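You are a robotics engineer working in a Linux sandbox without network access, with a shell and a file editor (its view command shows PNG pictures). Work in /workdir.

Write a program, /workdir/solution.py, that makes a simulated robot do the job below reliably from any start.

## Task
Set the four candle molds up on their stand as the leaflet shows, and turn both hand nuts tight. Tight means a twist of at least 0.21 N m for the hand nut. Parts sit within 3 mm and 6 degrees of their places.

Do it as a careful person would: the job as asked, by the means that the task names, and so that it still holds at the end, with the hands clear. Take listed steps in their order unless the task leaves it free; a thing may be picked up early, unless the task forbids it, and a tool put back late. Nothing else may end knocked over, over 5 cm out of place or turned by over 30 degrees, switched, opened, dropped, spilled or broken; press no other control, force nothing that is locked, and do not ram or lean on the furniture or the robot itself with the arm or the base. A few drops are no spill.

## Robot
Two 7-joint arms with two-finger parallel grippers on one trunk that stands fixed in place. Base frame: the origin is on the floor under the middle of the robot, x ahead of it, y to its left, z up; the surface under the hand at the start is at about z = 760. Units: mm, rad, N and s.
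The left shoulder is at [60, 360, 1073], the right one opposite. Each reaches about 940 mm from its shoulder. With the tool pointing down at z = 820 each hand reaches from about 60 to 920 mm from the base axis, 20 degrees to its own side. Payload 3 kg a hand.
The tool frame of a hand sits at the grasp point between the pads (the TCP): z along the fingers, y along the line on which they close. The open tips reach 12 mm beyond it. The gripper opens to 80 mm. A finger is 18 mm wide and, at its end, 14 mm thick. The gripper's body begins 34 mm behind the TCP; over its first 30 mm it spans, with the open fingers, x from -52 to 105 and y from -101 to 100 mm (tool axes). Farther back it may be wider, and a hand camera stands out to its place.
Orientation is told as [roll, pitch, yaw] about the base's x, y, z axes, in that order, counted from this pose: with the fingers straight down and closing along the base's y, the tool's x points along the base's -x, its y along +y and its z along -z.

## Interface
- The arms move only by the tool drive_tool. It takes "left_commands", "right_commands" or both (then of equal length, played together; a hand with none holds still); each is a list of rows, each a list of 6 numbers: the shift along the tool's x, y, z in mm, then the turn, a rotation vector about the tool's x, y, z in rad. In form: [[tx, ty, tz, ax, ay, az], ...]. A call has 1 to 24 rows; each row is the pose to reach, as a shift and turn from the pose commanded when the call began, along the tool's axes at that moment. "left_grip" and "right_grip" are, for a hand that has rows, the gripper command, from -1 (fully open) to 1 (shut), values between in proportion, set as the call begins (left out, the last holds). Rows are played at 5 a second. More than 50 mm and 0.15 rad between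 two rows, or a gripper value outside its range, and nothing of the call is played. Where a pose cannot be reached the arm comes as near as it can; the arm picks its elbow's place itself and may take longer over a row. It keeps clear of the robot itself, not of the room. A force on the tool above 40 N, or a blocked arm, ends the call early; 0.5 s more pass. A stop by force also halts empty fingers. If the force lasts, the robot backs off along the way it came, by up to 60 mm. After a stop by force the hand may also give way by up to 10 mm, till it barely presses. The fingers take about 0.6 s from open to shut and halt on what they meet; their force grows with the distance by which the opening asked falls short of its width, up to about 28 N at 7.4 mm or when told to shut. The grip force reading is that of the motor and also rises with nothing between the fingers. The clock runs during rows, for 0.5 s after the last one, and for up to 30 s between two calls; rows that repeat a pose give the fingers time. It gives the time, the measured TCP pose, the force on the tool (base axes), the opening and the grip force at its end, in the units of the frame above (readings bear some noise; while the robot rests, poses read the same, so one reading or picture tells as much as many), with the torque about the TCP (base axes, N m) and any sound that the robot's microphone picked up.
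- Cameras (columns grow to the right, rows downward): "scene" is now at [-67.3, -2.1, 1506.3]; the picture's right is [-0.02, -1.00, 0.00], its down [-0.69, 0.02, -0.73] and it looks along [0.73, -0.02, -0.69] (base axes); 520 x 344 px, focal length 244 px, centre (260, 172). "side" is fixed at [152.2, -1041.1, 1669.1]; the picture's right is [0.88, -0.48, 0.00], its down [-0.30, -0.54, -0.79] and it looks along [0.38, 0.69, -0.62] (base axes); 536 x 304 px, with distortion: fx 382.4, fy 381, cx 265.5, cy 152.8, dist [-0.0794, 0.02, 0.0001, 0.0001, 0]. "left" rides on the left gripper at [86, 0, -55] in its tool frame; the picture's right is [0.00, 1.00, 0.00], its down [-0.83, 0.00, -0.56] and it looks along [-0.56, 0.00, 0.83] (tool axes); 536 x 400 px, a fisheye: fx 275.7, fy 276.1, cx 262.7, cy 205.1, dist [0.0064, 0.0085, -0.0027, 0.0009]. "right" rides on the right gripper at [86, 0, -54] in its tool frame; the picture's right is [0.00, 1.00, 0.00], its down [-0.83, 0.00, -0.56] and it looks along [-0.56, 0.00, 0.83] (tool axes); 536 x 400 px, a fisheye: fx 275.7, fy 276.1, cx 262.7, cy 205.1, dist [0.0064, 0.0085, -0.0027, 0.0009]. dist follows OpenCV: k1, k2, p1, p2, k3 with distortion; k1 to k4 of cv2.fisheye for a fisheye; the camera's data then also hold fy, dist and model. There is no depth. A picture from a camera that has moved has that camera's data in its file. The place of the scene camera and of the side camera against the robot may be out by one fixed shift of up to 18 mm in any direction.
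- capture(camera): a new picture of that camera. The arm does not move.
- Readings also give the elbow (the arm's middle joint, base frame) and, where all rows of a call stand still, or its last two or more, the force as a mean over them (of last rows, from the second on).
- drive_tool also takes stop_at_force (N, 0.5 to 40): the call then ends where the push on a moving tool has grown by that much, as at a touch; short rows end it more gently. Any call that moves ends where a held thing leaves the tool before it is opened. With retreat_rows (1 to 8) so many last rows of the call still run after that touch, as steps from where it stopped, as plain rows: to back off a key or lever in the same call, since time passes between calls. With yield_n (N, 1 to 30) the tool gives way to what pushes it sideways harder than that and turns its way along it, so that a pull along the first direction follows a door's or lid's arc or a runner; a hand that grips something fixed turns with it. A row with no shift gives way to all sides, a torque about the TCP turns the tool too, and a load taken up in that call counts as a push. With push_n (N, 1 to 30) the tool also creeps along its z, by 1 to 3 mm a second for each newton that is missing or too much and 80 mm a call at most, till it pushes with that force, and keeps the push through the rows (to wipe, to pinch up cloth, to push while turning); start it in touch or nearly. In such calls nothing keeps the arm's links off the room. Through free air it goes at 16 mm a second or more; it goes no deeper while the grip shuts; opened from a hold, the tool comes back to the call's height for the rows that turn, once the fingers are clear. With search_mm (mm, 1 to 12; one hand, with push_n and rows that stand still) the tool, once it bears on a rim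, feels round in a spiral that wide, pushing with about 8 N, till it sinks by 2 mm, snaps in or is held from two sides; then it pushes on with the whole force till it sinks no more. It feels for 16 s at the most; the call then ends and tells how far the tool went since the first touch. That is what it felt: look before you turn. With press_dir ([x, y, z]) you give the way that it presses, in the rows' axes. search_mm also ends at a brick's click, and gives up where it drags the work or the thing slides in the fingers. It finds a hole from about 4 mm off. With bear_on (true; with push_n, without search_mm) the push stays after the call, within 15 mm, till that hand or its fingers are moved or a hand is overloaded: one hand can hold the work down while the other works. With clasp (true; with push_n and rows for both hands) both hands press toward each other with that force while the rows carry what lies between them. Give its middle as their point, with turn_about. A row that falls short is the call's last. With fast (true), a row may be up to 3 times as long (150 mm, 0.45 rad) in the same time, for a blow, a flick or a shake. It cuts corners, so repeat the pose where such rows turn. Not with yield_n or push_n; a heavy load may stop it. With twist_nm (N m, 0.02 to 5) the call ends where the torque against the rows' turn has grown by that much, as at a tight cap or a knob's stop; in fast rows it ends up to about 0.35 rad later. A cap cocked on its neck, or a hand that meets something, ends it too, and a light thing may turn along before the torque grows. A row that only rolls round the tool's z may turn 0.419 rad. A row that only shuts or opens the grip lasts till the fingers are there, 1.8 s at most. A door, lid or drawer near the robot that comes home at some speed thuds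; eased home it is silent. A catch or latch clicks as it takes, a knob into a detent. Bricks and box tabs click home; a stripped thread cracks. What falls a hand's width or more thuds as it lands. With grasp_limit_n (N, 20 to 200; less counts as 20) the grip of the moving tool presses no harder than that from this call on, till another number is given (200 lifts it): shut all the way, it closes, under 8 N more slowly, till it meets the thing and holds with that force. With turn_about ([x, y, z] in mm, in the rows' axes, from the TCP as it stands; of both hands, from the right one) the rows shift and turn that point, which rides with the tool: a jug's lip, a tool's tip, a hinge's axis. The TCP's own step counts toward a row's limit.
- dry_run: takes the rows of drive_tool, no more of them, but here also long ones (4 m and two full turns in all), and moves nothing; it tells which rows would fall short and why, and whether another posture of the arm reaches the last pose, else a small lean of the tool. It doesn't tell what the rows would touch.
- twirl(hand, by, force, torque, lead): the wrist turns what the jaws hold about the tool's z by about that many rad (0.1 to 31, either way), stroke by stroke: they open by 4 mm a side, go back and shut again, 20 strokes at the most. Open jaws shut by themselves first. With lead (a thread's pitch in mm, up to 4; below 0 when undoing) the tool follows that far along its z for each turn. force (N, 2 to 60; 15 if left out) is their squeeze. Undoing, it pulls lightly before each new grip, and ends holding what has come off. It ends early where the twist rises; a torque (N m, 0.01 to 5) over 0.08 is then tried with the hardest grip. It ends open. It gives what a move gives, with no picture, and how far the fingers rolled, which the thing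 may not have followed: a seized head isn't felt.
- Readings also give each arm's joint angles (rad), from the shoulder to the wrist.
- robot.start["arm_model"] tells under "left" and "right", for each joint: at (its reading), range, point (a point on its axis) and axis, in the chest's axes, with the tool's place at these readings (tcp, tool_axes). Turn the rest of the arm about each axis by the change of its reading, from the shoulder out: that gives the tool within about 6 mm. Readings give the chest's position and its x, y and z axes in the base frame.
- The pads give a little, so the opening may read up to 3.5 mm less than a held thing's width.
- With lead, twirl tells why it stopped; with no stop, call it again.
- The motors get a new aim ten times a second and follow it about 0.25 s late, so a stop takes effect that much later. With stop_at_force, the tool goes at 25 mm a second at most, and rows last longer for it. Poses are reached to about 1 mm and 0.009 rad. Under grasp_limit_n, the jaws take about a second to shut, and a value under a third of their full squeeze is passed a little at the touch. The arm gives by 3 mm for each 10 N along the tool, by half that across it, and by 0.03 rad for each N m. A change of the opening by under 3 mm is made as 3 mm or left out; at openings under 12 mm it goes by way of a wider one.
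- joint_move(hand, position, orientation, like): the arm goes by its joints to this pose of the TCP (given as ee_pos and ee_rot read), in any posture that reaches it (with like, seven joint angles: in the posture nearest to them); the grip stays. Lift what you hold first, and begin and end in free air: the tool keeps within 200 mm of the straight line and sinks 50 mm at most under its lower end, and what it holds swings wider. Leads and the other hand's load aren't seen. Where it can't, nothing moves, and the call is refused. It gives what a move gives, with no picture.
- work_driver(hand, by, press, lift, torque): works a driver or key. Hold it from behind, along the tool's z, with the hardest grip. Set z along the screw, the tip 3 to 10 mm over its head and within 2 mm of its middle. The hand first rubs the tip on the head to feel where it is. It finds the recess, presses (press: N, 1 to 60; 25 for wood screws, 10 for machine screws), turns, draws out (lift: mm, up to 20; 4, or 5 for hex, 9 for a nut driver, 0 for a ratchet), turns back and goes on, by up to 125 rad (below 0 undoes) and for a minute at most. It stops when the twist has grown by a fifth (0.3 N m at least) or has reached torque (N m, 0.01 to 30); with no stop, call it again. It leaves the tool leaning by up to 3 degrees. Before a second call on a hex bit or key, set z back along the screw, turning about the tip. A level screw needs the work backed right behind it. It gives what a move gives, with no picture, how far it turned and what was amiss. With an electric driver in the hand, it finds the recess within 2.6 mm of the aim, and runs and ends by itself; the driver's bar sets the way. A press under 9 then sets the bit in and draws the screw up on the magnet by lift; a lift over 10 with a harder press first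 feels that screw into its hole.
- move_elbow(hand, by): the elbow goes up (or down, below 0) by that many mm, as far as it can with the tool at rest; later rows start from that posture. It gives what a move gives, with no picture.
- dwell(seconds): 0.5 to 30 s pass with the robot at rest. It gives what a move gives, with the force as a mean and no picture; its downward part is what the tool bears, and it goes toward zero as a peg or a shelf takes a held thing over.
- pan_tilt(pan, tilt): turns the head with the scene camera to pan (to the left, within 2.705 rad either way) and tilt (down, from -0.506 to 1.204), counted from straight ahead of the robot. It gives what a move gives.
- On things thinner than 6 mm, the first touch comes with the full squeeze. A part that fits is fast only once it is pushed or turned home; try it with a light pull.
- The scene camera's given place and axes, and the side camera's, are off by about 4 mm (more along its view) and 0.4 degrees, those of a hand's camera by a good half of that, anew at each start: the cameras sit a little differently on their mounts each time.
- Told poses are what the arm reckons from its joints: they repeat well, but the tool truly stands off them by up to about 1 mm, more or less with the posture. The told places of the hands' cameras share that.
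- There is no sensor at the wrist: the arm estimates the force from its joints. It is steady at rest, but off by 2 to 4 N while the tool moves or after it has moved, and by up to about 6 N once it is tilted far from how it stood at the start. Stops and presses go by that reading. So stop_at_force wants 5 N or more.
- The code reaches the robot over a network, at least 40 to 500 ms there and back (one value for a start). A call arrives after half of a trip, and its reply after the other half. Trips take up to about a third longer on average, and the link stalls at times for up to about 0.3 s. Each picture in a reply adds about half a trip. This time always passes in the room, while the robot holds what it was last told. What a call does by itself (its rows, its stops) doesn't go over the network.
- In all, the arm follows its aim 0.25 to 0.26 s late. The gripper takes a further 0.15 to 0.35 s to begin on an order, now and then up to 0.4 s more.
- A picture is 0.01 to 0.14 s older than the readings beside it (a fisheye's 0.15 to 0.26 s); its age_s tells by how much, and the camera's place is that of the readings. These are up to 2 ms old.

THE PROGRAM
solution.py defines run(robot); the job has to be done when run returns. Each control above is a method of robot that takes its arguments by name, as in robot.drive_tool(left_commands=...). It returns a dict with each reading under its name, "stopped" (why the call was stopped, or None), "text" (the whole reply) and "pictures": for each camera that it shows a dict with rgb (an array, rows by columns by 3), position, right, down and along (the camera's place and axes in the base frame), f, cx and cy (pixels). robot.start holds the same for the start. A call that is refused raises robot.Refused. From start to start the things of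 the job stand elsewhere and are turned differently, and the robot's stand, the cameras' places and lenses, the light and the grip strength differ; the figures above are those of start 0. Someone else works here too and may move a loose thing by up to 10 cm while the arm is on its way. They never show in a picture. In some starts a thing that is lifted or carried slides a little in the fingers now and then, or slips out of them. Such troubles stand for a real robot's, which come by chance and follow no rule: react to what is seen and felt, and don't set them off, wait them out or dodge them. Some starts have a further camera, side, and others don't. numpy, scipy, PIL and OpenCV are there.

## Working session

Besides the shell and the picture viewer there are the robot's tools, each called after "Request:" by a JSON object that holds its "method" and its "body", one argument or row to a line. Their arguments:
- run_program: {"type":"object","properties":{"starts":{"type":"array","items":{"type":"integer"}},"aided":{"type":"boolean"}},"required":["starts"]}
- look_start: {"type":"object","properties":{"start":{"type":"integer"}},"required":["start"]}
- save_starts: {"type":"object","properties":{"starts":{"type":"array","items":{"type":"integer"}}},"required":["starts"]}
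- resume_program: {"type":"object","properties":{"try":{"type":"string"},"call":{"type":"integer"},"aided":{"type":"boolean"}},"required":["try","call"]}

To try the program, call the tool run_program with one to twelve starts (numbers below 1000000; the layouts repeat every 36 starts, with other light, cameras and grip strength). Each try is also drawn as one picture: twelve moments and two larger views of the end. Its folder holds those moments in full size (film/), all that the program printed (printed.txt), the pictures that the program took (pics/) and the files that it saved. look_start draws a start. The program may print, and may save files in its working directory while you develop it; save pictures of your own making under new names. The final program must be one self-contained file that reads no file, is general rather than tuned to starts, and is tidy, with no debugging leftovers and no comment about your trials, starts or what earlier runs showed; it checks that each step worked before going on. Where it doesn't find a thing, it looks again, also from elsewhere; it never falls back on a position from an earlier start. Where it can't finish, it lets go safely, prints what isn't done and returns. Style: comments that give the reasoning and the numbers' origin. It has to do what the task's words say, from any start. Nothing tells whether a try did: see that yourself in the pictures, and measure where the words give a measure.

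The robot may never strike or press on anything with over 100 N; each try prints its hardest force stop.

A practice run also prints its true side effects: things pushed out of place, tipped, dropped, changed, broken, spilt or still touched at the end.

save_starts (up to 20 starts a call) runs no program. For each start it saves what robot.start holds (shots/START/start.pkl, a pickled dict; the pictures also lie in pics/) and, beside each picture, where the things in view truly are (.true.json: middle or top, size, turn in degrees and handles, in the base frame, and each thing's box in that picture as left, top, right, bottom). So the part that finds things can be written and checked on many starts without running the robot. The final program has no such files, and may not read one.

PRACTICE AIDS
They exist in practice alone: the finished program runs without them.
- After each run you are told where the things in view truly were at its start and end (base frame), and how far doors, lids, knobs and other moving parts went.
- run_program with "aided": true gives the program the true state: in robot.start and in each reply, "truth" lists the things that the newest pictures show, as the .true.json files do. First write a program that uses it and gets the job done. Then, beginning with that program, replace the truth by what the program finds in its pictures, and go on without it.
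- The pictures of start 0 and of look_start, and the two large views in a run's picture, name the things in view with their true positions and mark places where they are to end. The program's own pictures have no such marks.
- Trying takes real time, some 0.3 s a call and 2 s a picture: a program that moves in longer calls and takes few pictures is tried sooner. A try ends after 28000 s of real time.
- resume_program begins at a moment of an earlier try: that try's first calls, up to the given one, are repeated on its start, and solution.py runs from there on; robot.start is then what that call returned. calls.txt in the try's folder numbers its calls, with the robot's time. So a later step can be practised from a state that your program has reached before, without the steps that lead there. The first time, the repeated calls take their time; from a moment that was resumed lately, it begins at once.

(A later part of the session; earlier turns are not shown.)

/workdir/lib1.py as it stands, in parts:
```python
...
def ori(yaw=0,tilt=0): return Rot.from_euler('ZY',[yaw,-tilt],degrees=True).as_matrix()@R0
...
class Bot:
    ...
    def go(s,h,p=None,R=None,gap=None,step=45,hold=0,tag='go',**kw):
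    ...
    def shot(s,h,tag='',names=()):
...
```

```bash
cd /workdir; head -48 runs/006_start0/printed.txt | cut -c1-330
```

```text
<class 'list'> [{'name': 'mold plug', 'centre': [741.0, 36.0, 784.0], 'size': [40.0, 40.0, 25.0], 'yaw': -178.0, 'tilt': 0, 'foot_top_z': [772.0, 797.0]}, {'name': 'wick pin', 'centre': [860.0, -373.0, 837.0], 'size
go left [ 449.5  350.4 1080.1] [-0.5  0.4  0.1] [-0.004  0.    -0.002] F [-0.5, -1.7, 0.1] T [0.14, 0.02, -0.04] gap 80.1 0.1 t 1.5 
go right [ 669.5 -160.   960.1] [-0.5  0.   0.1] [ 0.003 -0.002  1.573] F [0.3, -0.3, 0.3] T [0.1, -0.14, -0.03] gap 70.0 0.1 t 4.9 
go right [ 669.8 -160.1  860. ] [-0.2 -0.1  0. ] [ 0.002 -0.003  1.569] F [-0.9, 1.1, 0.6] T [0.11, -0.23, 0.07] gap 70.0 0.1 t 6.3 
go right [ 670.2 -159.9  792.6] [0.2 0.1 0.6] [ 0.002 -0.003  1.569] F [0.8, 0.0, 0.6] T [0.06, -0.1, 0.11] gap 70.0 0.1 t 10.5 
go right [ 670.  -160.   792.5] [0.  0.  0.5] [ 0.002 -0.003  1.569] F [0.6, -0.2, 0.5] T [0.13, -0.06, 0.13] gap 47.7 27.9 t 12.7 
    true bar held clamp bar [670.0, -160.0, 789.0] -90.0 0 [784.0, 794.0]
go right [ 669.4 -160.4  939.6] [-0.6 -0.4 -0.4] [ 0.004 -0.004  1.567] F [1.3, 0.0, -2.3] T [0.12, 0.02, 0.01] gap 47.7 27.7 t 14.8 
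    true bar up clamp bar [669.0, -160.0, 937.0] -90.0 0 [932.0, 942.0]
go right [ 800.2 -159.   941.8] [0.2 1.  1.8] [-0.004  0.     1.571] F [-0.6, 0.2, -1.8] T [0.06, -0.27, 0.08] gap 47.7 27.8 t 16.8 
go right [ 800.1 -159.4  922.1] [0.1 0.6 0.1] [-0.002  0.     1.571] F [-0.4, 1.0, -0.8] T [0.0, -0.19, 0.05] gap 47.7 28.4 t 17.9 
    true bar over clamp bar [800.0, -160.0, 918.0] -90.0 0 [913.0, 924.0]
    true bar over mold stand [800.0, -160.0, 841.0] -90.0 0 [772.0, 910.0]
    true bar over clamp bar [800.0, -160.0, 919.0] -90.0 0 [913.0, 924.0]
    true bar over mold stand [800.0, -160.0, 841.0] -90.0 0 [772.0, 910.0]
go right [ 800.3 -159.6  890.5] [0.3 0.4 4.5] [-0.002 -0.002  1.573] F [-0.4, -1.2, -1.4] T [0.15, -0.17, 0.14] gap 47.7 28.1 t 21.6 ["stopped in row 1 (right hand): the force on the tool changed by as much as was asked; the commanded pose now lies on the row's line, as far along as the tool got"]
    true bar down clamp bar [800.0, -160.0, 887.0] -90.0 0 [882.0, 892.0]
    true bar down clamp bar [800.0, -160.0, 887.0] -90.0 0 [882.0, 892.0]
go right [ 800.3 -159.6  890.6] [0.  0.  0.1] [-0.002 -0.002  1.571] F [-0.2, -1.1, -1.3] T [0.1, -0.18, 0.1] gap 59.6 0.1 t 24.9 
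    true bar let go clamp bar [800.0, -160.0, 887.0] -90.0 0 [882.0, 892.0]
go right [ 799.4 -160.1  959.8] [-0.6 -0.1 -0.2] [-0.002 -0.002  1.571] F [0.4, -0.9, -0.8] T [0.16, -0.04, 0.05] gap 59.6 0.0 t 26.9 
go right [ 615.4 -369.   960.5] [0.4 0.  0.5] [0.003 0.    0.175] F [-0.8, 0.4, -0.2] T [0.05, -0.09, -0.02] gap 49.7 0.0 t 29.8 
go right [ 614.7 -369.4  787.5] [-0.3 -0.4  0.5] [-0.005  0.002  0.175] F [-0.3, 0.3, -1.0] T [-0.01, -0.12, 0.07] gap 49.7 0.0 t 37.6 
go right [ 614.5 -369.3  787.5] [-0.5 -0.3  0.5] [-0.005  0.002  0.175] F [-0.6, 0.3, -1.0] T [0.0, -0.12, 0.1] gap 31.2 28.7 t 39.8 
    true nut held hand nut [615.0, -369.0, 781.0] -125.0 0 [772.0, 789.0]
    true nut held hand nut [689.0, -523.0, 780.0] 98.0 0 [772.0, 789.0]
go right [ 614.7 -369.2  960.4] [-0.3 -0.2  0.4] [-0.005  0.003  0.175] F [0.9, 0.0, -1.3] T [-0.02, -0.01, 0.06] gap 31.2 27.9 t 42.0 
go right [ 799.6 -300.   961.3] [-0.4  0.   1.3] [0.    0.003 1.047] F [0.8, -0.2, -1.4] T [0.12, -0.03, 0.06] gap 31.2 27.8 t 44.3 
go right [ 800.  -299.9  931.2] [ 0.   0.1 -0.8] [1.000e-03 5.000e-03 1.045e+00] F [0.3, -0.5, 0.4] T [0.27, -0.15, 0.07] gap 31.2 27.9 t 45.4 
    true nut over hand nut [800.0, -299.0, 925.0] -75.0 0 [916.0, 933.0]
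    true nut over hand nut [689.0, -523.0, 780.0] 98.0 0 [772.0, 789.0]
go right [ 799.8 -300.6  918.8] [-0.2 -0.6 18.8] [0.    0.004 1.044] F [0.6, -2.2, 0.1] T [0.34, -0.24, 0.24] gap 31.2 28.2 t 47.7 ["stopped in row 1 (right hand): the force on the tool changed by as much as was asked; the commanded pose now lies on the row's line, as far along as the tool got"]
    true nut touch hand nut [800.0, -300.0, 912.0] -75.0 0 [903.0, 920.0]
    true nut touch hand nut [689.0, -523.0, 780.0] 98.0 0 [772.0, 789.0]
go right [ 798.6 -307.2  917.7] [-1.2 -6.6 -1.1] [-5.000e-03  1.000e-03  1.051e+00] F [2.5, 0.5, 3.9] T [0.18, 0.01, 0.05] gap 31.2 28.0 t 65.8 ['the right tool went since the first touch: [-1.2, -6.8, -0.9]']
    true nut search hand nut [799.0, -307.0, 912.0] -73.0 0 [903.0, 920.0]
    true nut search hand nut [689.0, -523.0, 780.0] 98.0 0 [772.0, 789.0]
twirl right [ 799.1 -307.4  915.4]  [-0.011 -0.009 -1.532] F [0.2, -0.7, -0.3] T [0.18, -0.18, 0.02] gap 48.4 0.0 t 109.6 ['fingers rolled: 12.008', 'strokes: 5']
    true tw hand nut [799.0, -307.0, 909.0] -39.0 0 [901.0, 918.0]
    true tw hand nut [689.0, -523.0, 780.0] 98.0 0 [772.0, 789.0]
twirl right [ 798.9 -307.6  913.3]  [-0.018 -0.002 -0.972] F [2.5, 0.3, -1.7] T [-0.13, 0.05, 0.12] gap 48.4 0.2 t 162.2 ['fingers rolled: 12.008', 'strokes: 5']
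    true tw hand nut [799.0, -307.0, 907.0] -3.0 0 [898.0, 915.0]
    true tw hand nut [689.0, -523.0, 780.0] 98.0 0 [772.0, 789.0]
twirl right [ 798.1 -308.1  911.4]  [-0.019  0.011 -0.402] F [0.5, -0.2, 0.7] T [0.04, -0.17, 0.06] gap 48.4 0.0 t 215.3 ['fingers rolled: 12.008', 'strokes: 5']
    true tw hand nut [798.0, -308.0, 905.0] 45.0 0 [896.0, 913.0]
    true tw hand nut [689.0, -523.0, 780.0] 98.0 0 [772.0, 789.0]
twirl right [ 797.6 -307.7  911. ]  [0.023 0.007 1.517] F [1.4, -1.2, -0.5] T [0.17, 0.11, 0.06] gap 46.0 0.0 t 241.7 ['fingers rolled: 1.78', 'strokes: 3', 'stopped: the twist at the wrist rose to the torque asked for']
    true tw hand nut [797.0, -308.0, 904.0] -67.0 0 [896.0, 913.0]
```

View /workdir/runs/006_start0/film.png

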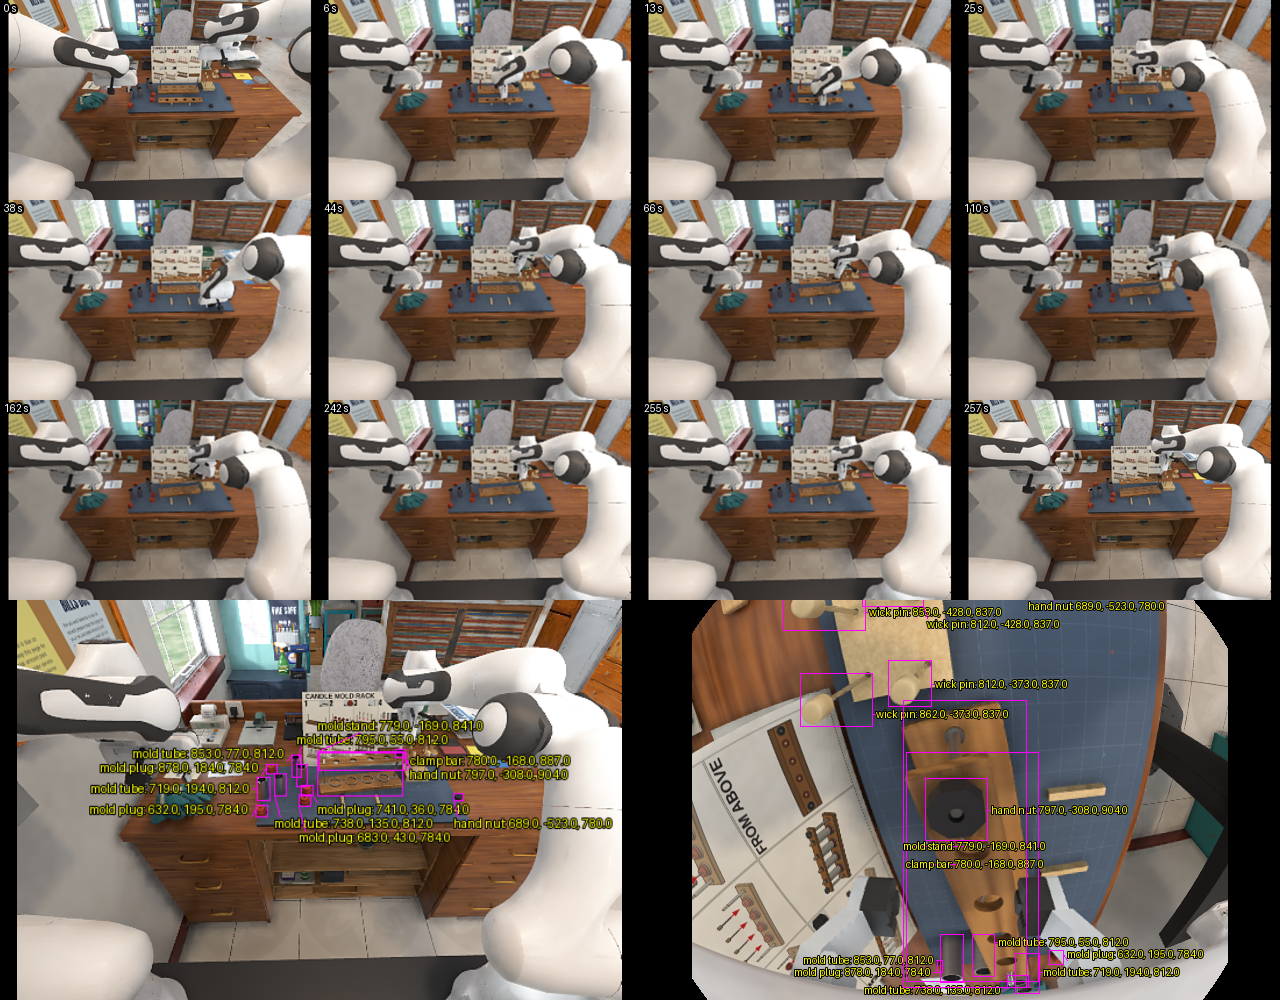

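```bash
cd /workdir; python3 -c "
import pickle
S=pickle.load(open('runs/006_start0/shots.pkl','rb'))
for s in S:
    print(s['tag'],[(t['name'],t['centre'],t['yaw'],t['tilt']) for t in s['truth'] if t['name'] in('mold stand','clamp bar')])
print([t for t in S[3]['truth'] if t['name']=='mold stand'])
from PIL import Image
def mont(idx,name,sc=1):
    w,h=int(536*sc),int(400*sc)
    W=Image.new('RGB',(w*3,h*((len(idx)+2)//3)))
    for k,i in enumerate(idx):
        W.paste(Image.fromarray(S[i]['rgb']).rotate(180).resize((w,h),Image.LANCZOS),(k%3*w,k//3*h))
    W.save(name)
mont([0,1,3,6,9,12],'v/a.png')
"
```

```text
bar above [('clamp bar', [670.0, -160.0, 789.0], -90.0, 0)]
bar held [('clamp bar', [670.0, -160.0, 789.0], -90.0, 0)]
bar up [('clamp bar', [669.0, -160.0, 937.0], -90.0, 0)]
bar over [('clamp bar', [800.0, -160.0, 918.0], -90.0, 0), ('mold stand', [800.0, -160.0, 841.0], -90.0, 0)]
bar over [('clamp bar', [800.0, -160.0, 919.0], -90.0, 0), ('mold stand', [800.0, -160.0, 841.0], -90.0, 0)]
bar down [('clamp bar', [800.0, -160.0, 887.0], -90.0, 0), ('mold stand', [800.0, -160.0, 841.0], -90.0, 0)]
bar down [('clamp bar', [800.0, -160.0, 887.0], -90.0, 0), ('mold stand', [800.0, -160.0, 841.0], -90.0, 0)]
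bar let go [('clamp bar', [800.0, -160.0, 887.0], -90.0, 0), ('mold stand', [800.0, -160.0, 841.0], -90.0, 0)]
nut held [('clamp bar', [800.0, -160.0, 887.0], -90.0, 0)]
nut over [('clamp bar', [800.0, -160.0, 887.0], -90.0, 0), ('mold stand', [800.0, -160.0, 841.0], -90.0, 0)]
nut touch [('clamp bar', [800.0, -160.0, 887.0], -90.0, 0), ('mold stand', [800.0, -160.0, 841.0], -90.0, 0)]
nut search [('clamp bar', [780.0, -168.0, 887.0], -82.0, 0), ('mold stand', [780.0, -168.0, 841.0], -82.0, 0)]
tw [('clamp bar', [780.0, -168.0, 887.0], -82.0, 0), ('mold stand', [780.0, -168.0, 841.0], -82.0, 0)]
tw [('clamp bar', [781.0, -168.0, 887.0], -82.0, 0), ('mold stand', [780.0, -169.0, 841.0], -82.0, 0)]
tw [('clamp bar', [780.0, -168.0, 887.0], -82.0, 0), ('mold stand', [780.0, -169.0, 841.0], -83.0, 0)]
tw [('clamp bar', [780.0, -168.0, 887.0], -82.0, 0), ('mold stand', [779.0, -169.0, 841.0], -83.0, 0)]
tw [('clamp bar', [780.0, -168.0, 887.0], -82.0, 0), ('mold stand', [779.0, -169.0, 841.0], -83.0, 0)]
end [('clamp bar', [780.0, -168.0, 887.0], -82.0, 0), ('mold stand', [779.0, -169.0, 841.0], -83.0, 0)]
[{'name': 'mold stand', 'centre': [800.0, -160.0, 841.0], 'size': [320.0, 90.0, 138.0], 'yaw': -90.0, 'tilt': 0, 'foot_top_z': [772.0, 910.0]}]
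```

View /workdir/v/a.png

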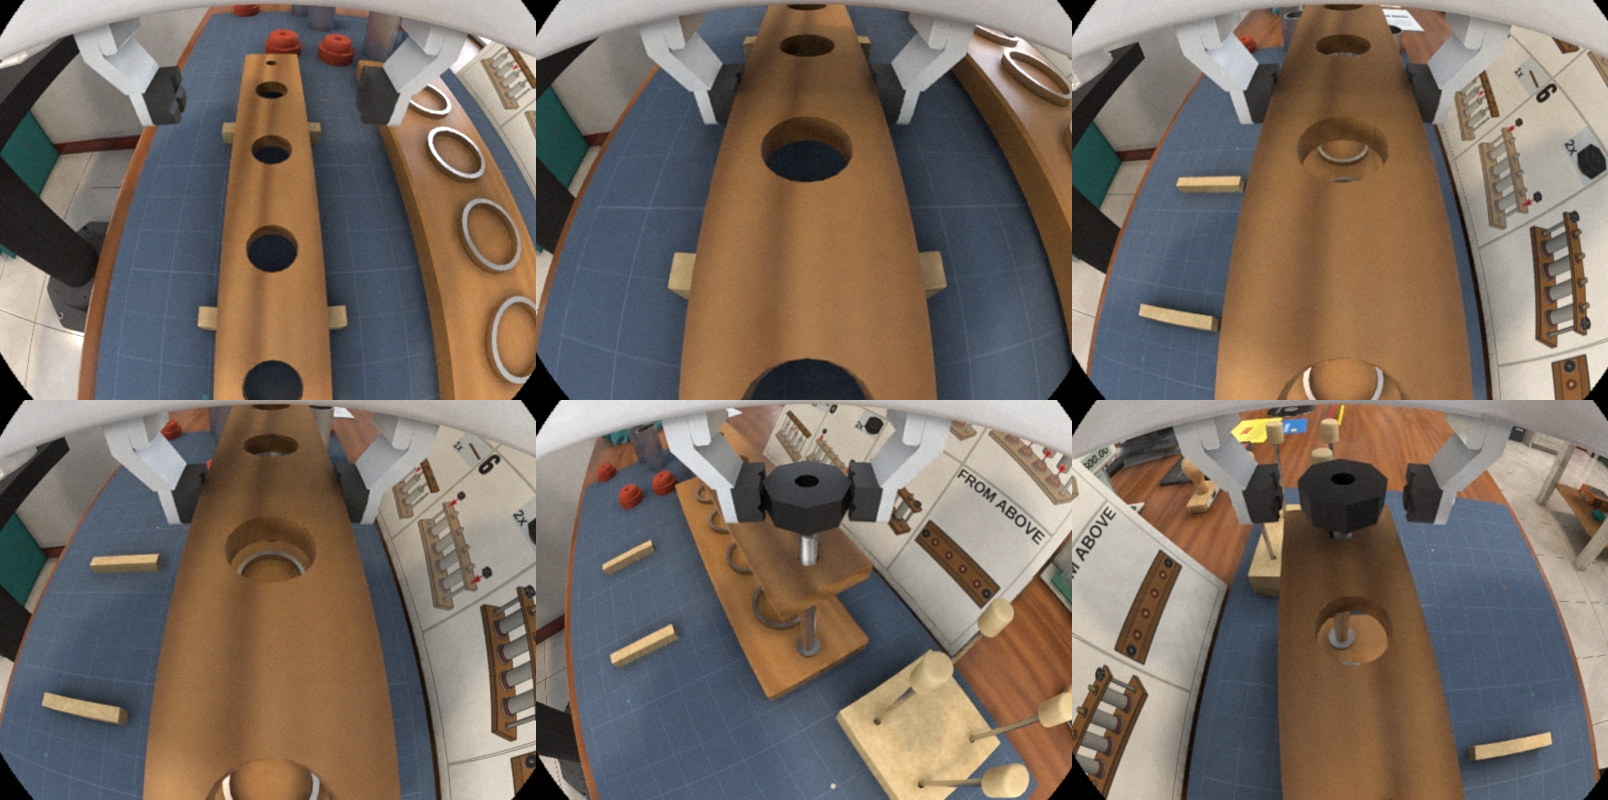

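```bash
mkdir -p /workdir/src; cd /workdir; cat > src/a_geom.py <<'E'
import copy

import cv2
import numpy as np
from scipy import ndimage
from scipy.spatial.transform import Rotation

# ---------------------------------------------------------------------------
# Sizes of the kit in mm, measured in close pictures of the hand cameras.
# Every part has its origin at the middle of its foot; long parts lie along y.
# ---------------------------------------------------------------------------
BOARD_Z = 772.0            # first guess: the desk's 760 and the 12 mm board
BASE = (45.0, 160.0, 20.0)  # the stand's base: half width, half length, height
RING_Y = (96.0, 32.0, -32.0, -96.0)
RING_IN, RING_OUT, RING_TOP = 21.0, 24.5, 25.0
STUD_Y = (140.0, -140.0)
STUD_SHOULDER, STUD_TOP = 110.0, 138.0
FLANGE_R, FLANGE_H = 20.0, 13.0
SPIGOT_R, SPIGOT_H, PLUG_TOP_R, PLUG_H = 15.0, 22.0, 13.3, 25.0
FUNNEL_R = 4.2
TUBE_R, BORE_R, TUBE_H = 18.0, 15.5, 80.0
ROD_R, KNOB_R, KNOB_FOOT, PIN_H = 1.8, 6.5, 106.0, 122.0
BAR = (24.0, 158.0, 10.0)
POUR_R, STUD_HOLE_R = 12.0, 4.6
NUT_FLAT, NUT_H, NUT_HOLE_R = 15.0, 17.0, 4.1

X, Y, Z = np.eye(3)


def unit(v):
    return v / (np.linalg.norm(v, axis=-1, keepdims=True) + 1e-12)


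def turn(vector):
    return Rotation.from_rotvec(vector).as_matrix()


def rot_z(degrees):
    return turn(np.radians(degrees) * Z)


def turn_of(matrix):
    return Rotation.from_matrix(matrix).as_rotvec()


def wrap(degrees, period=360.0):
    return (degrees + period / 2) % period - period / 2


class Frame:
    """A place and its axes (the columns of R)."""

    def __init__(self, p=(0, 0, 0), R=None):
        self.p = np.array(p, float)
        self.R = np.eye(3) if R is None else np.array(R, float)

    def __matmul__(self, other):
        return Frame(self.out(other.p), self.R @ other.R)

    def inv(self):
        return Frame(-self.p @ self.R, self.R.T)

    def out(self, points):
        return np.asarray(points, float) @ self.R.T + self.p

    def into(self, points):
        return (np.asarray(points, float) - self.p) @ self.R

    def moved(self, shift=(0, 0, 0), spin=(0, 0, 0)):
        return Frame(self.p + shift, turn(np.array(spin, float)) @ self.R)

    @property
    def yaw(self):
        return np.degrees(np.arctan2(-self.R[0, 1], self.R[1, 1]))

    @property
    def tilt(self):
        return np.degrees(np.arccos(np.clip(self.R[2, 2], -1, 1)))


class Solid:
    """A box, or a cylinder along z, by its middle and half sizes."""

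    def __init__(self, middle, half, rounded=False):
        self.middle, self.half = np.array(middle, float), np.array(half, float)
        self.rounded = rounded

    def distance(self, points):
        q = np.abs(points - self.middle)
        if self.rounded:
            q = np.stack([np.hypot(q[..., 0], q[..., 1]), q[..., 2]], -1) - self.half[1:]
        else:
            q = q - self.half
        return np.sqrt((np.maximum(q, 0) ** 2).sum(-1)) + np.minimum(q.max(-1), 0)

    def hides(self, points, eye, grow):
        """Which points have this solid, grown by so many mm, between them and the eye."""
        o, d, half = points - self.middle, eye - points + 1e-9, self.half + grow
        a, b = (-half - o) / d, (half - o) / d
        near, far = np.minimum(a, b).max(-1), np.maximum(a, b).min(-1)
        if self.rounded:
            dd = (d[:, :2] ** 2).sum(-1)
            mid = -(o[:, :2] * d[:, :2]).sum(-1) / dd
            room = mid ** 2 - ((o[:, :2] ** 2).sum(-1) - half[0] ** 2) / dd
            root = np.sqrt(np.maximum(room, 0))
            near = np.maximum(near, mid - root)
            far = np.where(room > 0, np.minimum(far, mid + root), -1)
        return np.maximum(near, 0) < np.minimum(far, 1)

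    def skin(self, step):
        """Points on the surface, about a step apart."""
        axes = [np.linspace(-h, h, int(np.ceil(2 * h / step)) + 1) for h in self.half]
        if self.rounded:
            r = self.half[0]
            a = np.linspace(0, 2 * np.pi, max(6, int(2 * np.pi * r / step)), endpoint=False)
            rim = np.stack([np.cos(a), np.sin(a), 0 * a], -1) * r
            points = [rim + z * Z for z in axes[2]] + [rim[::2] / 2 + self.half[2] * Z]
            return np.vstack(points) + self.middle
        grid = np.stack(np.meshgrid(*axes), -1).reshape(-1, 3)
        return grid[(np.abs(grid) > self.half - 1e-6).any(-1)] + self.middle


def box(x0, x1, y0, y1, z0, z1):
    low, high = np.array([x0, y0, z0], float), np.array([x1, y1, z1], float)
    return Solid((low + high) / 2, np.abs(high - low) / 2)


def slab(size):
    return box(-size[0], size[0], -size[1], size[1], 0, size[2])


def cylinder(r, z0, z1, y=0.0):
    return Solid((0, y, (z0 + z1) / 2), (r, r, abs(z1 - z0) / 2), True)


SOLIDS = {
    "stand": [slab(BASE)]
    + [cylinder(5, BASE[2], STUD_SHOULDER, y) for y in STUD_Y]
    + [cylinder(4, STUD_SHOULDER, STUD_TOP, y) for y in STUD_Y]
    + [cylinder(RING_OUT, BASE[2], RING_TOP, y) for y in RING_Y],
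    "plug": [cylinder(FLANGE_R, 0, FLANGE_H), cylinder(SPIGOT_R, FLANGE_H, SPIGOT_H),
             cylinder(PLUG_TOP_R, SPIGOT_H, PLUG_H)],
    "tube": [cylinder(TUBE_R, 0, TUBE_H)],
    "pin": [cylinder(ROD_R, 0, KNOB_FOOT), cylinder(KNOB_R, KNOB_FOOT, PIN_H)],
    "bar": [slab(BAR)],
    "nut": [cylinder(NUT_FLAT, 0, NUT_H)],
}


def hand_solids(gap):
    """The hand in its tool frame, as the other hand's camera shows it."""
    g = gap / 2
    solids = [box(-22, 22, -103, 103, -60, -34), box(-29, 29, -103, 103, -100, -60),
              box(-52, -29, -16, 16, -83, -47),      # the box opposite the camera
              box(74, 108, -13, 13, -82, -47),       # the camera
              box(29, 80, -6, 6, -96, -66),          # its bracket
              cylinder(46, -270, -100), box(-33, 33, -92, 92, -152, -100)]
    for s in (-1, 1):                                # a finger slants out behind its pad
        solids += [box(-9, 9, s * g, s * (g + 14.5), -5, 12),
                   box(-10, 10, s * (g + 6), s * (g + 20), -13, -5),
                   box(-10.5, 10.5, s * (g + 2), s * (g + 26), -34, -13)]
    return solids
E
cat > src/b_fit.py <<'E'


# ---------------------------------------------------------------------------
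# Pictures, and fitting a part's outline to them
# ---------------------------------------------------------------------------
class View:
    """A picture of a hand's fisheye camera, with the hand's pose when it was taken."""

    def __init__(self, picture, tool, gap, mount):
        self.rgb = picture["rgb"].astype(np.float32)
        u, _, v = np.linalg.svd(np.array([picture["right"], picture["down"], picture["along"]]).T)
        self.told = Frame(picture["position"], u @ v)
        self.eye = self.told @ mount
        self.tool, self.gap = tool, gap
        self.f = np.array([picture["f"], picture.get("fy", picture["f"])])
        self.c = np.array([picture["cx"], picture["cy"]])
        self.k = np.array(picture.get("dist", [0, 0, 0, 0]), float)

    def bend(self, angle):
        t = angle * angle
        return 1 + t * (self.k[0] + t * (self.k[1] + t * (self.k[2] + t * self.k[3])))

    def project(self, points):
        q = self.eye.into(points)
        r = np.hypot(q[..., 0], q[..., 1]) + 1e-9
        angle = np.arctan2(r, q[..., 2])
        return q[..., :2] * (angle * self.bend(angle) / r)[..., None] * self.f + self.c

    def sample(self, pixels):
        pixels = pixels.astype(np.float32)
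        return cv2.remap(self.rgb, pixels[..., 0], pixels[..., 1], cv2.INTER_CUBIC)

    def shows(self, points, margin=6):
        """Which points lie in the picture and not behind the hand itself."""
        points = np.atleast_2d(points)
        pixels = self.project(points)
        seen = ((pixels > margin) & (pixels < np.array(self.rgb.shape[1::-1]) - margin)).all(-1)
        seen &= np.linalg.norm((pixels - self.c) / self.f, axis=-1) < 1.06   # black corners
        q, eye = self.tool.into(points), self.tool.into(self.eye.p)
        hand = hand_solids(self.gap)
        for solid in hand[:1] + hand[7:]:
            seen &= ~solid.hides(q, eye, 1.0)
        return seen


# Colour mixes that are high on one side of an edge. They are linear in R, G, B, so
# blur does not shift the edge, and their signs outlast a colour cast.
RED = np.array([1.0, -1.8, 0.0])      # a plug against anything else
WOOD = np.array([1.0, 0.0, -1.0])     # wood against the blue board
METAL = np.array([0.0, 0.0, 1.0])     # a ring's top against wood; the board against a nut
LIGHT = np.array([0.4, 0.4, 0.2])
ANY = np.zeros(3)                     # any change of colour


def circle(r, z, mix, y=0.0, n=40):
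    """Edge points as rows of place, direction, outward side and the mix that is high inside."""
    a = np.arange(n) * 2 * np.pi / n
    out = np.stack([np.cos(a), np.sin(a), 0 * a], -1)
    return np.hstack([out * r + [0, y, z], np.cross(Z, out), out, np.tile(mix, (n, 1))])


def line(a, b, out, mix, step=5.0):
    a, b = np.array(a, float), np.array(b, float)
    n = max(2, int(np.linalg.norm(b - a) / step))
    t = (np.arange(n)[:, None] + 1) / (n + 1)
    return np.hstack([a + t * (b - a), np.tile(np.r_[unit(b - a), out, mix], (n, 1))])


def limbs(eye, r, z0, z1, mix, y=0.0, step=3.0):
    """The two lines along which a cylinder meets its background."""
    heading = np.arctan2(eye[1] - y, eye[0])
    half = np.arccos(min(1.0, r / (np.hypot(eye[0], eye[1] - y) + 1e-9)))
    sides = [np.array([np.cos(a), np.sin(a), 0]) for a in (heading - half, heading + half)]
    return np.vstack([line(s * r + [0, y, z0], s * r + [0, y, z1], s, mix, step) for s in sides])


def side_of(edges, eye, facing):
    """The edge points whose outward side faces the eye, or those where it does not."""
    lean = (unit(eye - edges[:, :3]) * edges[:, 6:9]).sum(-1)
    return edges[lean > 0.05] if facing else edges[lean < 0.0]


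def prism_outline(corners, height, eye, mix, step):
    """An upright prism against its background: far top edges and near foot edges."""
    rows = []
    for a, b in zip(corners, np.roll(corners, -1, 0)):
        out = unit(np.cross(b - a, Z))
        z = 0.0 if (eye - a) @ out > 0 and abs((eye - a) @ out) * height > 1.5 * eye[2] else height
        rows.append(line(a + z * Z, b + z * Z, out, mix, step))
    return np.vstack(rows)


def slab_outline(size, eye):
    corners = np.array([[1, 1, 0], [-1, 1, 0], [-1, -1, 0], [1, -1, 0]]) * np.array(size)
    return prism_outline(corners, size[2], eye, WOOD, 6.0)


def outline(kind, eye):
    """The edges that a part shows to an eye, all in the part's own frame."""
    if kind == "stand":
        rows = [slab_outline(BASE, eye)]
        for y in RING_Y:
            rows += [circle(RING_OUT, RING_TOP, METAL, y), circle(RING_IN, RING_TOP, -METAL, y)]
    elif kind == "plug":
        rows = [side_of(circle(FLANGE_R, 0, RED, n=60), eye, True),
                side_of(circle(FLANGE_R, FLANGE_H, RED, n=60), eye, False),
                limbs(eye, FLANGE_R, 0, FLANGE_H, RED, step=2.0),
                side_of(circle(PLUG_TOP_R, PLUG_H, LIGHT), eye, False),
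                circle(FUNNEL_R, PLUG_H, -LIGHT, n=20)]
    elif kind == "tube":
        rows = [circle(TUBE_R, TUBE_H, LIGHT), circle(BORE_R, TUBE_H, -LIGHT),
                limbs(eye, TUBE_R, 0, TUBE_H, ANY, step=4.0),
                side_of(circle(TUBE_R, 0, ANY), eye, True)]
    elif kind == "pin":
        rows = [side_of(circle(KNOB_R, PIN_H, LIGHT, n=24), eye, False),
                side_of(circle(KNOB_R, KNOB_FOOT, LIGHT, n=24), eye, True),
                limbs(eye, KNOB_R, KNOB_FOOT, PIN_H, LIGHT, step=2.0),
                limbs(eye, ROD_R, 0, KNOB_FOOT, ANY, step=4.0)]
    elif kind == "bar":
        rows = [slab_outline(BAR, eye)]
        rows += [circle(POUR_R, BAR[2], -LIGHT, y, 30) for y in RING_Y]
        rows += [circle(STUD_HOLE_R, BAR[2], -LIGHT, y, 14) for y in STUD_Y]
    else:
        a = np.radians(22.5 + 45 * np.arange(8))
        corners = np.stack([np.cos(a), np.sin(a), 0 * a], -1) * NUT_FLAT / np.cos(np.pi / 8)
        rows = [prism_outline(corners, NUT_H, eye, -METAL, 1.8),
                circle(NUT_HOLE_R, NUT_H, -LIGHT, n=20)]
    return np.vstack(rows)


def visible_edges(view, kind, frame, others):
    """A part's edge points in the base frame, less those that something hides."""
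    eye = frame.into(view.eye.p)
    edges = outline(kind, eye)
    for solid in SOLIDS[kind]:
        edges = edges[~solid.hides(edges[:, :3], eye, -0.4)]
    edges = np.hstack([frame.out(edges[:, :3]), edges[:, 3:6] @ frame.R.T,
                       edges[:, 6:9] @ frame.R.T, edges[:, 9:]])
    edges = edges[view.shows(edges[:, :3])]
    for other_kind, other in others:
        # Starting 3 mm toward the eye keeps what a part stands on from hiding it.
        points = other.into(edges[:, :3] + 3 * unit(view.eye.p - edges[:, :3]))
        seen = np.ones(len(edges), bool)
        for solid in SOLIDS[other_kind]:
            seen &= ~solid.hides(points, other.into(view.eye.p), 0.7)
        edges = edges[seen]
    return edges


def match_edges(view, edges, window):
    """Looks across each edge for the real one.

    Gives its offset in pixels, how sure that is (0 to 1), and the pixels that the
    edge moves per mm of each base axis.
    """
    points = edges[:, :3]
    pixels = view.project(points)
    slope = np.stack([view.project(points + 0.1 * a) - pixels for a in (X, Y, Z)], -1) * 10
    along = unit(np.einsum("nij,nj->ni", slope, edges[:, 3:6]))
    across = along[:, ::-1] * [1, -1]
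    across *= np.sign(np.einsum("ni,nij,nj->n", across, slope, edges[:, 6:9]) + 1e-9)[:, None]
    steps = np.arange(-window - 2, window + 2.01, 0.5)
    strip = sum(view.sample(pixels[:, None] + steps[:, None] * across[:, None] + t * along[:, None])
                for t in (-1, 0, 1)) / 3
    fall = -2 * ndimage.gaussian_filter1d(strip, 1.4, axis=1, order=1, mode="nearest")
    mix = edges[:, 9:]
    strength = np.where(mix.any(-1)[:, None], np.einsum("nsc,nc->ns", fall, mix),
                        np.linalg.norm(fall, axis=-1) * 0.6)
    peak = (strength >= np.roll(strength, 1, 1)) & (strength >= np.roll(strength, -1, 1))
    nearness = np.exp(-(steps / window) ** 2) * (np.abs(steps) <= window)
    i = np.clip(np.argmax(strength * peak * nearness, 1), 1, len(steps) - 2)
    n = np.arange(len(i))
    before, top, after = strength[n, i - 1], strength[n, i], strength[n, i + 1]
    offset = steps[i] + 0.25 * np.clip((before - after) / (before - 2 * top + after - 1e-9), -1, 1)
    sure = np.clip((top - 1.5) / 4, 0, 1) * peak[n, i]     # grain makes about 1.5 levels a pixel
    return offset, sure, np.einsum("ni,nij->nj", across, slope)


class Fit:
    """A fitted pose; score is the share of the visible outline that was found on its place."""

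    def __init__(self, frame, score, count, mount=None):
        self.frame, self.score, self.count, self.mount = frame, score, count, mount


def freedom(shift, spin=(0, 0, 0), axes=np.eye(3)):
    """How far a fit may move a part: mm along and degrees about the given axes."""
    return np.block([[axes * np.array(shift), np.zeros((3, 3))],
                     [np.zeros((3, 3)), axes * np.radians(spin)]])


def fit(views, kind, frame, free, others=(), windows=(7, 4, 2.5, 2), pivot=(0, 0, 0), mount=None):
    """Moves a part's model till its outline lies on the edges in the pictures.

    With a mount given, the camera's seat on the hand is fitted too. Each picture
    may then also be off a little by itself, since the arm's pose is only reckoned.
    """
    calibrating = mount is not None
    seat = freedom((3, 3, 3), (0.4, 0.4, 0.4))
    jitter = freedom((0.25, 0.25, 0.25), (0.06, 0.06, 0.06))
    size = 6 + calibrating * 6 * (1 + len(views))
    total, score, count = np.zeros(size), 0.0, 0
    start, views = frame, [copy.copy(v) for v in views]
    for window in windows:
        rows, offsets, sures = [], [], []
        for i, view in enumerate(views):
            edges = visible_edges(view, kind, frame, others)
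            if len(edges) == 0:
                continue
            offset, sure, gain = match_edges(view, edges, window)
            row = np.zeros((len(edges), size))
            row[:, :6] = np.hstack([gain, np.cross(edges[:, :3] - frame.out(pivot), gain)]) @ free
            if calibrating:
                lever = np.cross(edges[:, :3] - view.eye.p, gain)
                camera = -np.hstack([gain @ view.eye.R, lever @ view.eye.R])
                row[:, 6:12], row[:, 12 + 6 * i:18 + 6 * i] = camera @ seat, camera @ jitter
            rows.append(row), offsets.append(offset), sures.append(sure)
        if not rows:
            return Fit(start, 0.0, 0, mount)
        rows, offset, sure = np.vstack(rows), np.hstack(offsets), np.hstack(sures)
        step = np.zeros(size)
        for scale in np.geomspace(window, max(0.5, window / 4), 5):
            weight = sure / (1 + ((offset - rows @ step) / scale) ** 2) ** 2
            step = np.linalg.solve(rows.T @ (rows * weight[:, None]) + np.eye(size),
                                   rows.T @ (offset * weight) - total)
        total += step
        change = free @ total[:6]
        frame = start.moved(spin=change[3:])
        frame.p = start.out(pivot) + change[:3] - frame.R @ np.array(pivot, float)
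        score = float(np.mean((np.abs(offset - rows @ step) < 1.2) & (sure > 0.15)))
        count = len(offset)
        if calibrating:
            change = seat @ total[6:12]
            fitted = mount @ Frame(change[:3], turn(change[3:]))
            for i, view in enumerate(views):
                own = jitter @ total[12 + 6 * i:18 + 6 * i]
                view.eye = view.told @ fitted @ Frame(own[:3], turn(own[3:]))
    return Fit(frame, score, count, fitted if calibrating else None)
E
cat > dbg.py <<'E'
import pickle, numpy as np, cv2
from PIL import Image
def load(*names):
    g={}
    exec('\n'.join(open('/workdir/src/'+n).read() for n in names),g)
    return g
def draw(g,view,items,others=(),sc=4,pad=25,size=None):
    im=cv2.resize(np.clip(view.rgb,0,255).astype(np.uint8),None,fx=sc,fy=sc,interpolation=cv2.INTER_CUBIC)
    allp=[]
    for kind,fr in items:
        e=g['visible_edges'](view,kind,fr,others)
        if not len(e): continue
        off,sure,_=g['match_edges'](view,e,2)
        px=view.project(e[:,:3]); allp.append(px)
        for p,o,s in zip(px,off,sure):
            c=(0,255,0) if abs(o)<1.2 and s>.15 else (255,0,255)
            cv2.circle(im,tuple(int(round(v)) for v in (p+.5)*sc-.5),1,c,-1)
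    if allp and pad is not None:
        a=np.vstack(allp); lo=np.maximum(a.min(0)-pad,0); hi=a.max(0)+pad
        im=im[int(lo[1]*sc):int(hi[1]*sc),int(lo[0]*sc):int(hi[0]*sc)]
    return np.ascontiguousarray(im[::-1,::-1])
def sheet(ims,name,cols=4,cell=(390,390),labels=None):
    rows=(len(ims)+cols-1)//cols
    W=np.zeros((rows*cell[1],cols*cell[0],3),np.uint8)
    for k,im in enumerate(ims):
        s=min(cell[0]/im.shape[1],cell[1]/im.shape[0]); im=cv2.resize(im,(int(im.shape[1]*s),int(im.shape[0]*s)),interpolation=cv2.INTER_AREA if s<1 else cv2.INTER_CUBIC)
        y,x=k//cols*cell[1],k%cols*cell[0]; W[y:y+im.shape[0],x:x+im.shape[1]]=im
        if labels: cv2.putText(W,str(labels[k]),(x+3,y+14),0,0.45,(255,255,0),1)
    Image.fromarray(W).save(name)
E
cat > t1.py <<'E'
from dbg import *
g=load('a_geom.py','b_fit.py'); globals().update(g)
S=pickle.load(open('runs/003_start0/shots.pkl','rb'))
V=lambda i,m=Frame(): View(S[i],Frame(*S[i]['tcp']),80,m)
vs=[V(i) for i in (0,3,4,5,6,7,8,9,12)]
import time; t=time.time()
f=fit(vs,'stand',Frame([800,-160,772]),freedom((10,10,5),(0,0,3)),mount=Frame(),windows=(7,7,4,2.5,2,2))
print(f.frame.p,f.frame.yaw,f.score,f.count,f.mount.p,np.degrees(turn_of(f.mount.R)),time.time()-t)
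ims=[]
for i in (0,3,4,5,6,7,8,9,12):
    v=V(i,f.mount); q=fit([v],'stand',f.frame,freedom((10,10,.5),(0,0,3)))
    print(i,q.frame.p.round(2),round(q.frame.yaw,2),round(q.score,2),q.count)
    if i in(3,6,8): ims.append(draw(g,v,[('stand',q.frame)],sc=3))
sheet(ims,'v/a.png',1,(1560,500))
E
python3 t1.py
```

```text
[ 801.90194372 -160.10416963  772.96328167] -0.030556138929862583 0.8878248974008208 3655 [-0.52140806 -1.53166747  0.18950625] [-1.04254665 -0.26726854  0.2146749 ] 0.29427504539489746
0 [ 803.28 -160.12  772.84] -0.02 1.0 450
3 [ 802.06 -159.9   772.91] -0.0 0.77 449
4 [ 801.64 -159.67  772.99] 0.0 0.86 439
5 [ 801.64 -160.7   772.57] -0.05 0.91 451
6 [ 801.57 -160.26  772.58] -0.03 0.95 452
7 [ 801.42 -160.42  772.41] -0.04 0.91 451
8 [ 803.66 -160.95  773.35] 0.45 0.87 313
9 [ 803.37 -159.52  773.43] -0.49 0.87 318
12 [ 801.27 -159.02  772.29] 0.05 0.94 325
```

View /workdir/v/a.png

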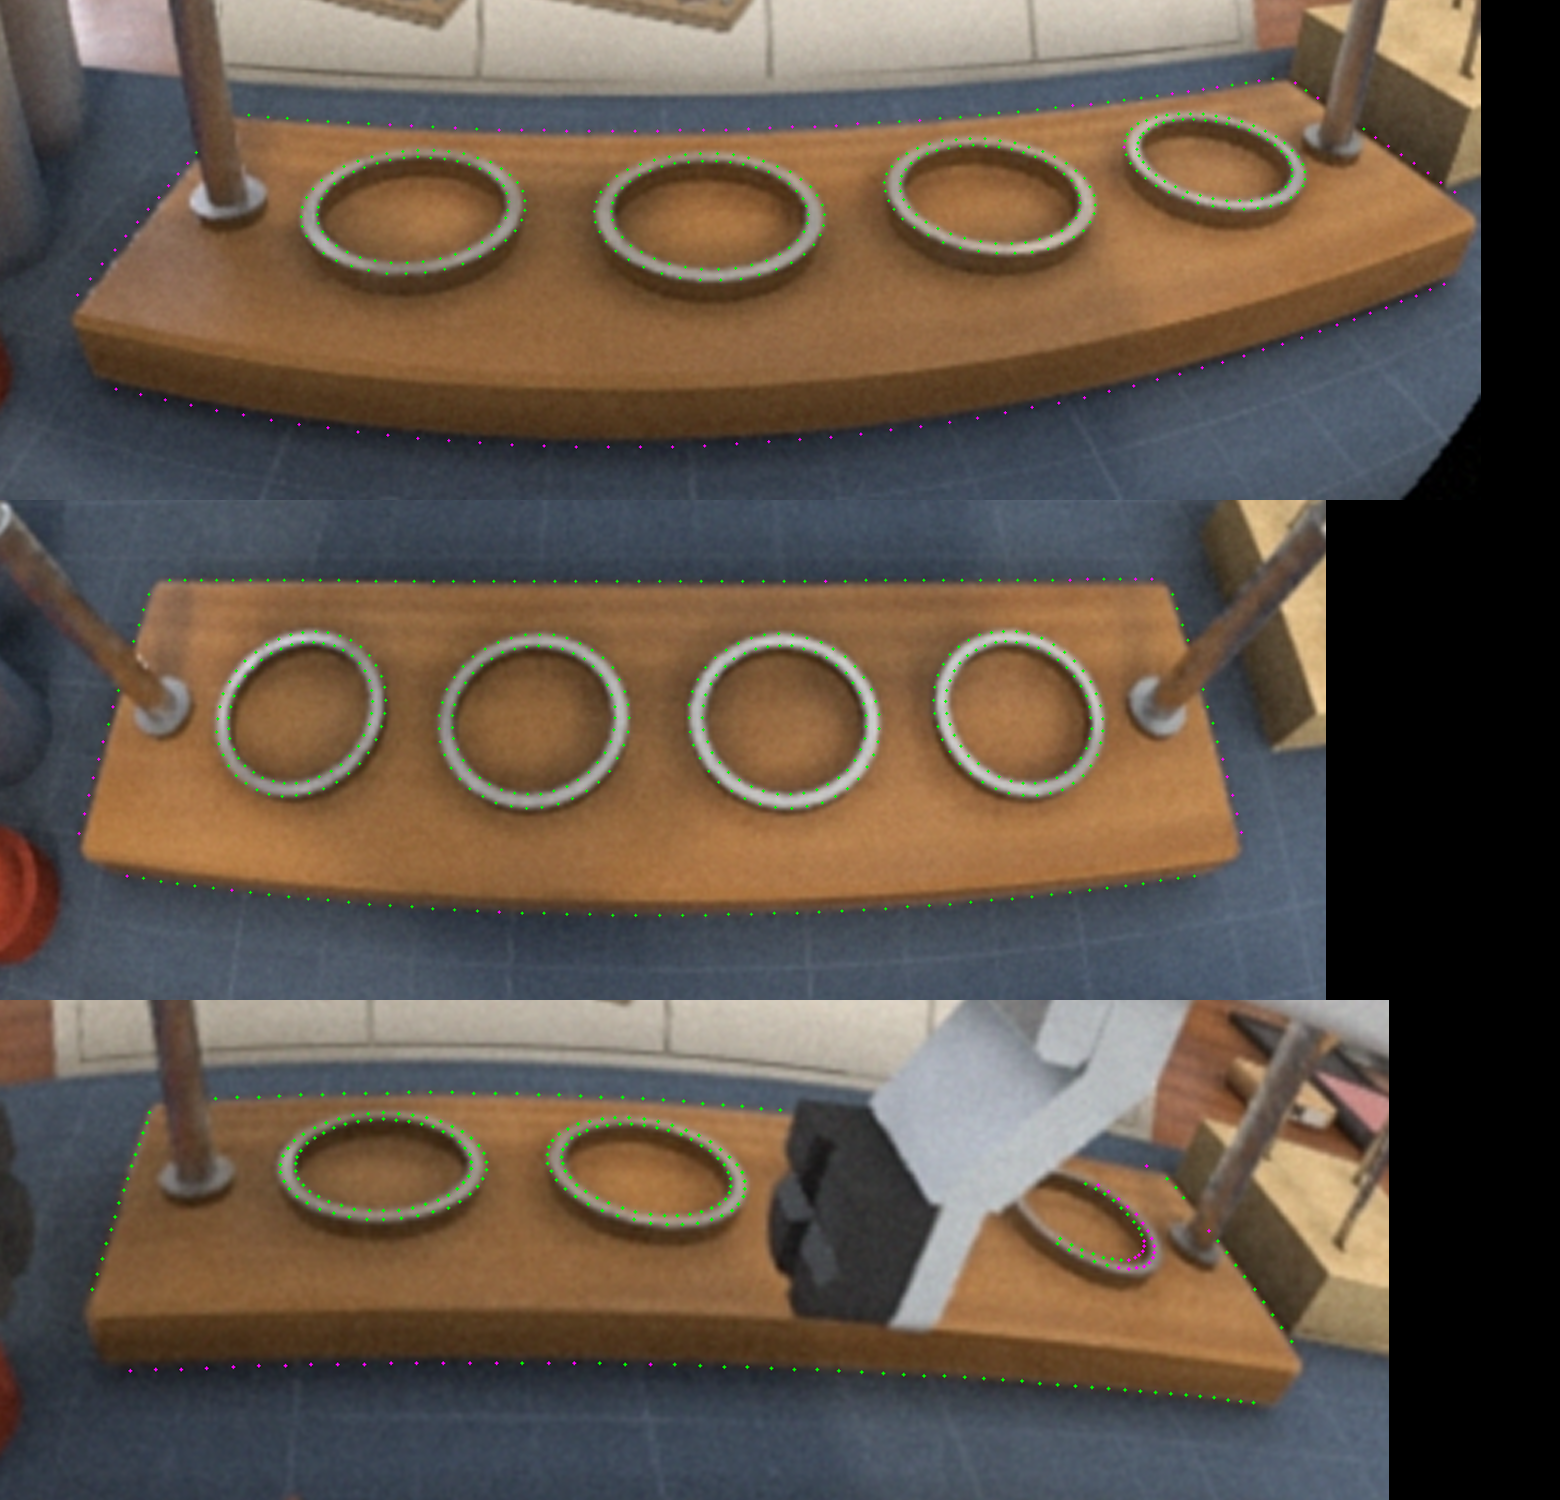

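```bash
cd /workdir; cat lib1.py > solution.py; cat >> solution.py <<'E'
def run(robot):
    b=Bot(robot); h='right'
    b.go('left',[400,420,1080])
    def v(p,yaw,tilt,tag):
        b.go(h,p,ori(yaw,tilt)); b.shot(h,tag)
    v([740,-160,1020],0,0,'s'); v([770,-160,960],0,0,'s'); v([760,-160,990],0,30,'s'); v([760,-160,970],0,-12,'s')
    v([760,-160,970],-45,0,'s'); v([760,-160,970],-85,0,'s');v([760,-160,970],0,0,'s'); v([760,-160,970],45,0,'s'); v([760,-160,970],90,0,'s'); v([780,-100,970],90,20,'s');  v([780,-220,970],90,-25,'s')
    v([760,-160,970],135,0,'s'); v([760,-160,970],180,0,'s'); v([790,-100,950],180,-30,'s'); v([790,-220,950],180,-30,'s'); v([690,-160,950],180,0,'s'); v([690,-160,900],180,-20,'b')
    v([800,-400,960],180,-15,'p'); v([850,-400,940],180,-25,'p'); v([800,-400,960],90,0,'p'); v([800,-400,960],0,10,'p'); v([790,-400,940],0,30,'p')
    v([615,-369,900],0,0,'n'); v([615,-369,820],0,0,'n'); v([615,-369,820],60,-15,'n'); v([615,-369,820],120,20,'n')
    b.go(h,[615,-369,1000]); b.go(h,[450,-450,1050],ori(30,0))
    h='left'
    v([700,120,1020],0,0,'l'); v([720,150,900],0,0,'l'); v([700,150,900],0,30,'l'); v([720,150,900],-60,0,'l'); v([700,150,900],-120,0,'l'); v([700,120,900],-180,0,'l'); v([740,135,890],-180,-30,'l'); v([632,195,890],-180,-15,'l'); v([632,195,830],-180,-10,'l'); v([632,195,830],-90,0,'l'); v([632,195,830],-10,30,'l')
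E
```

```text
(no output)
```

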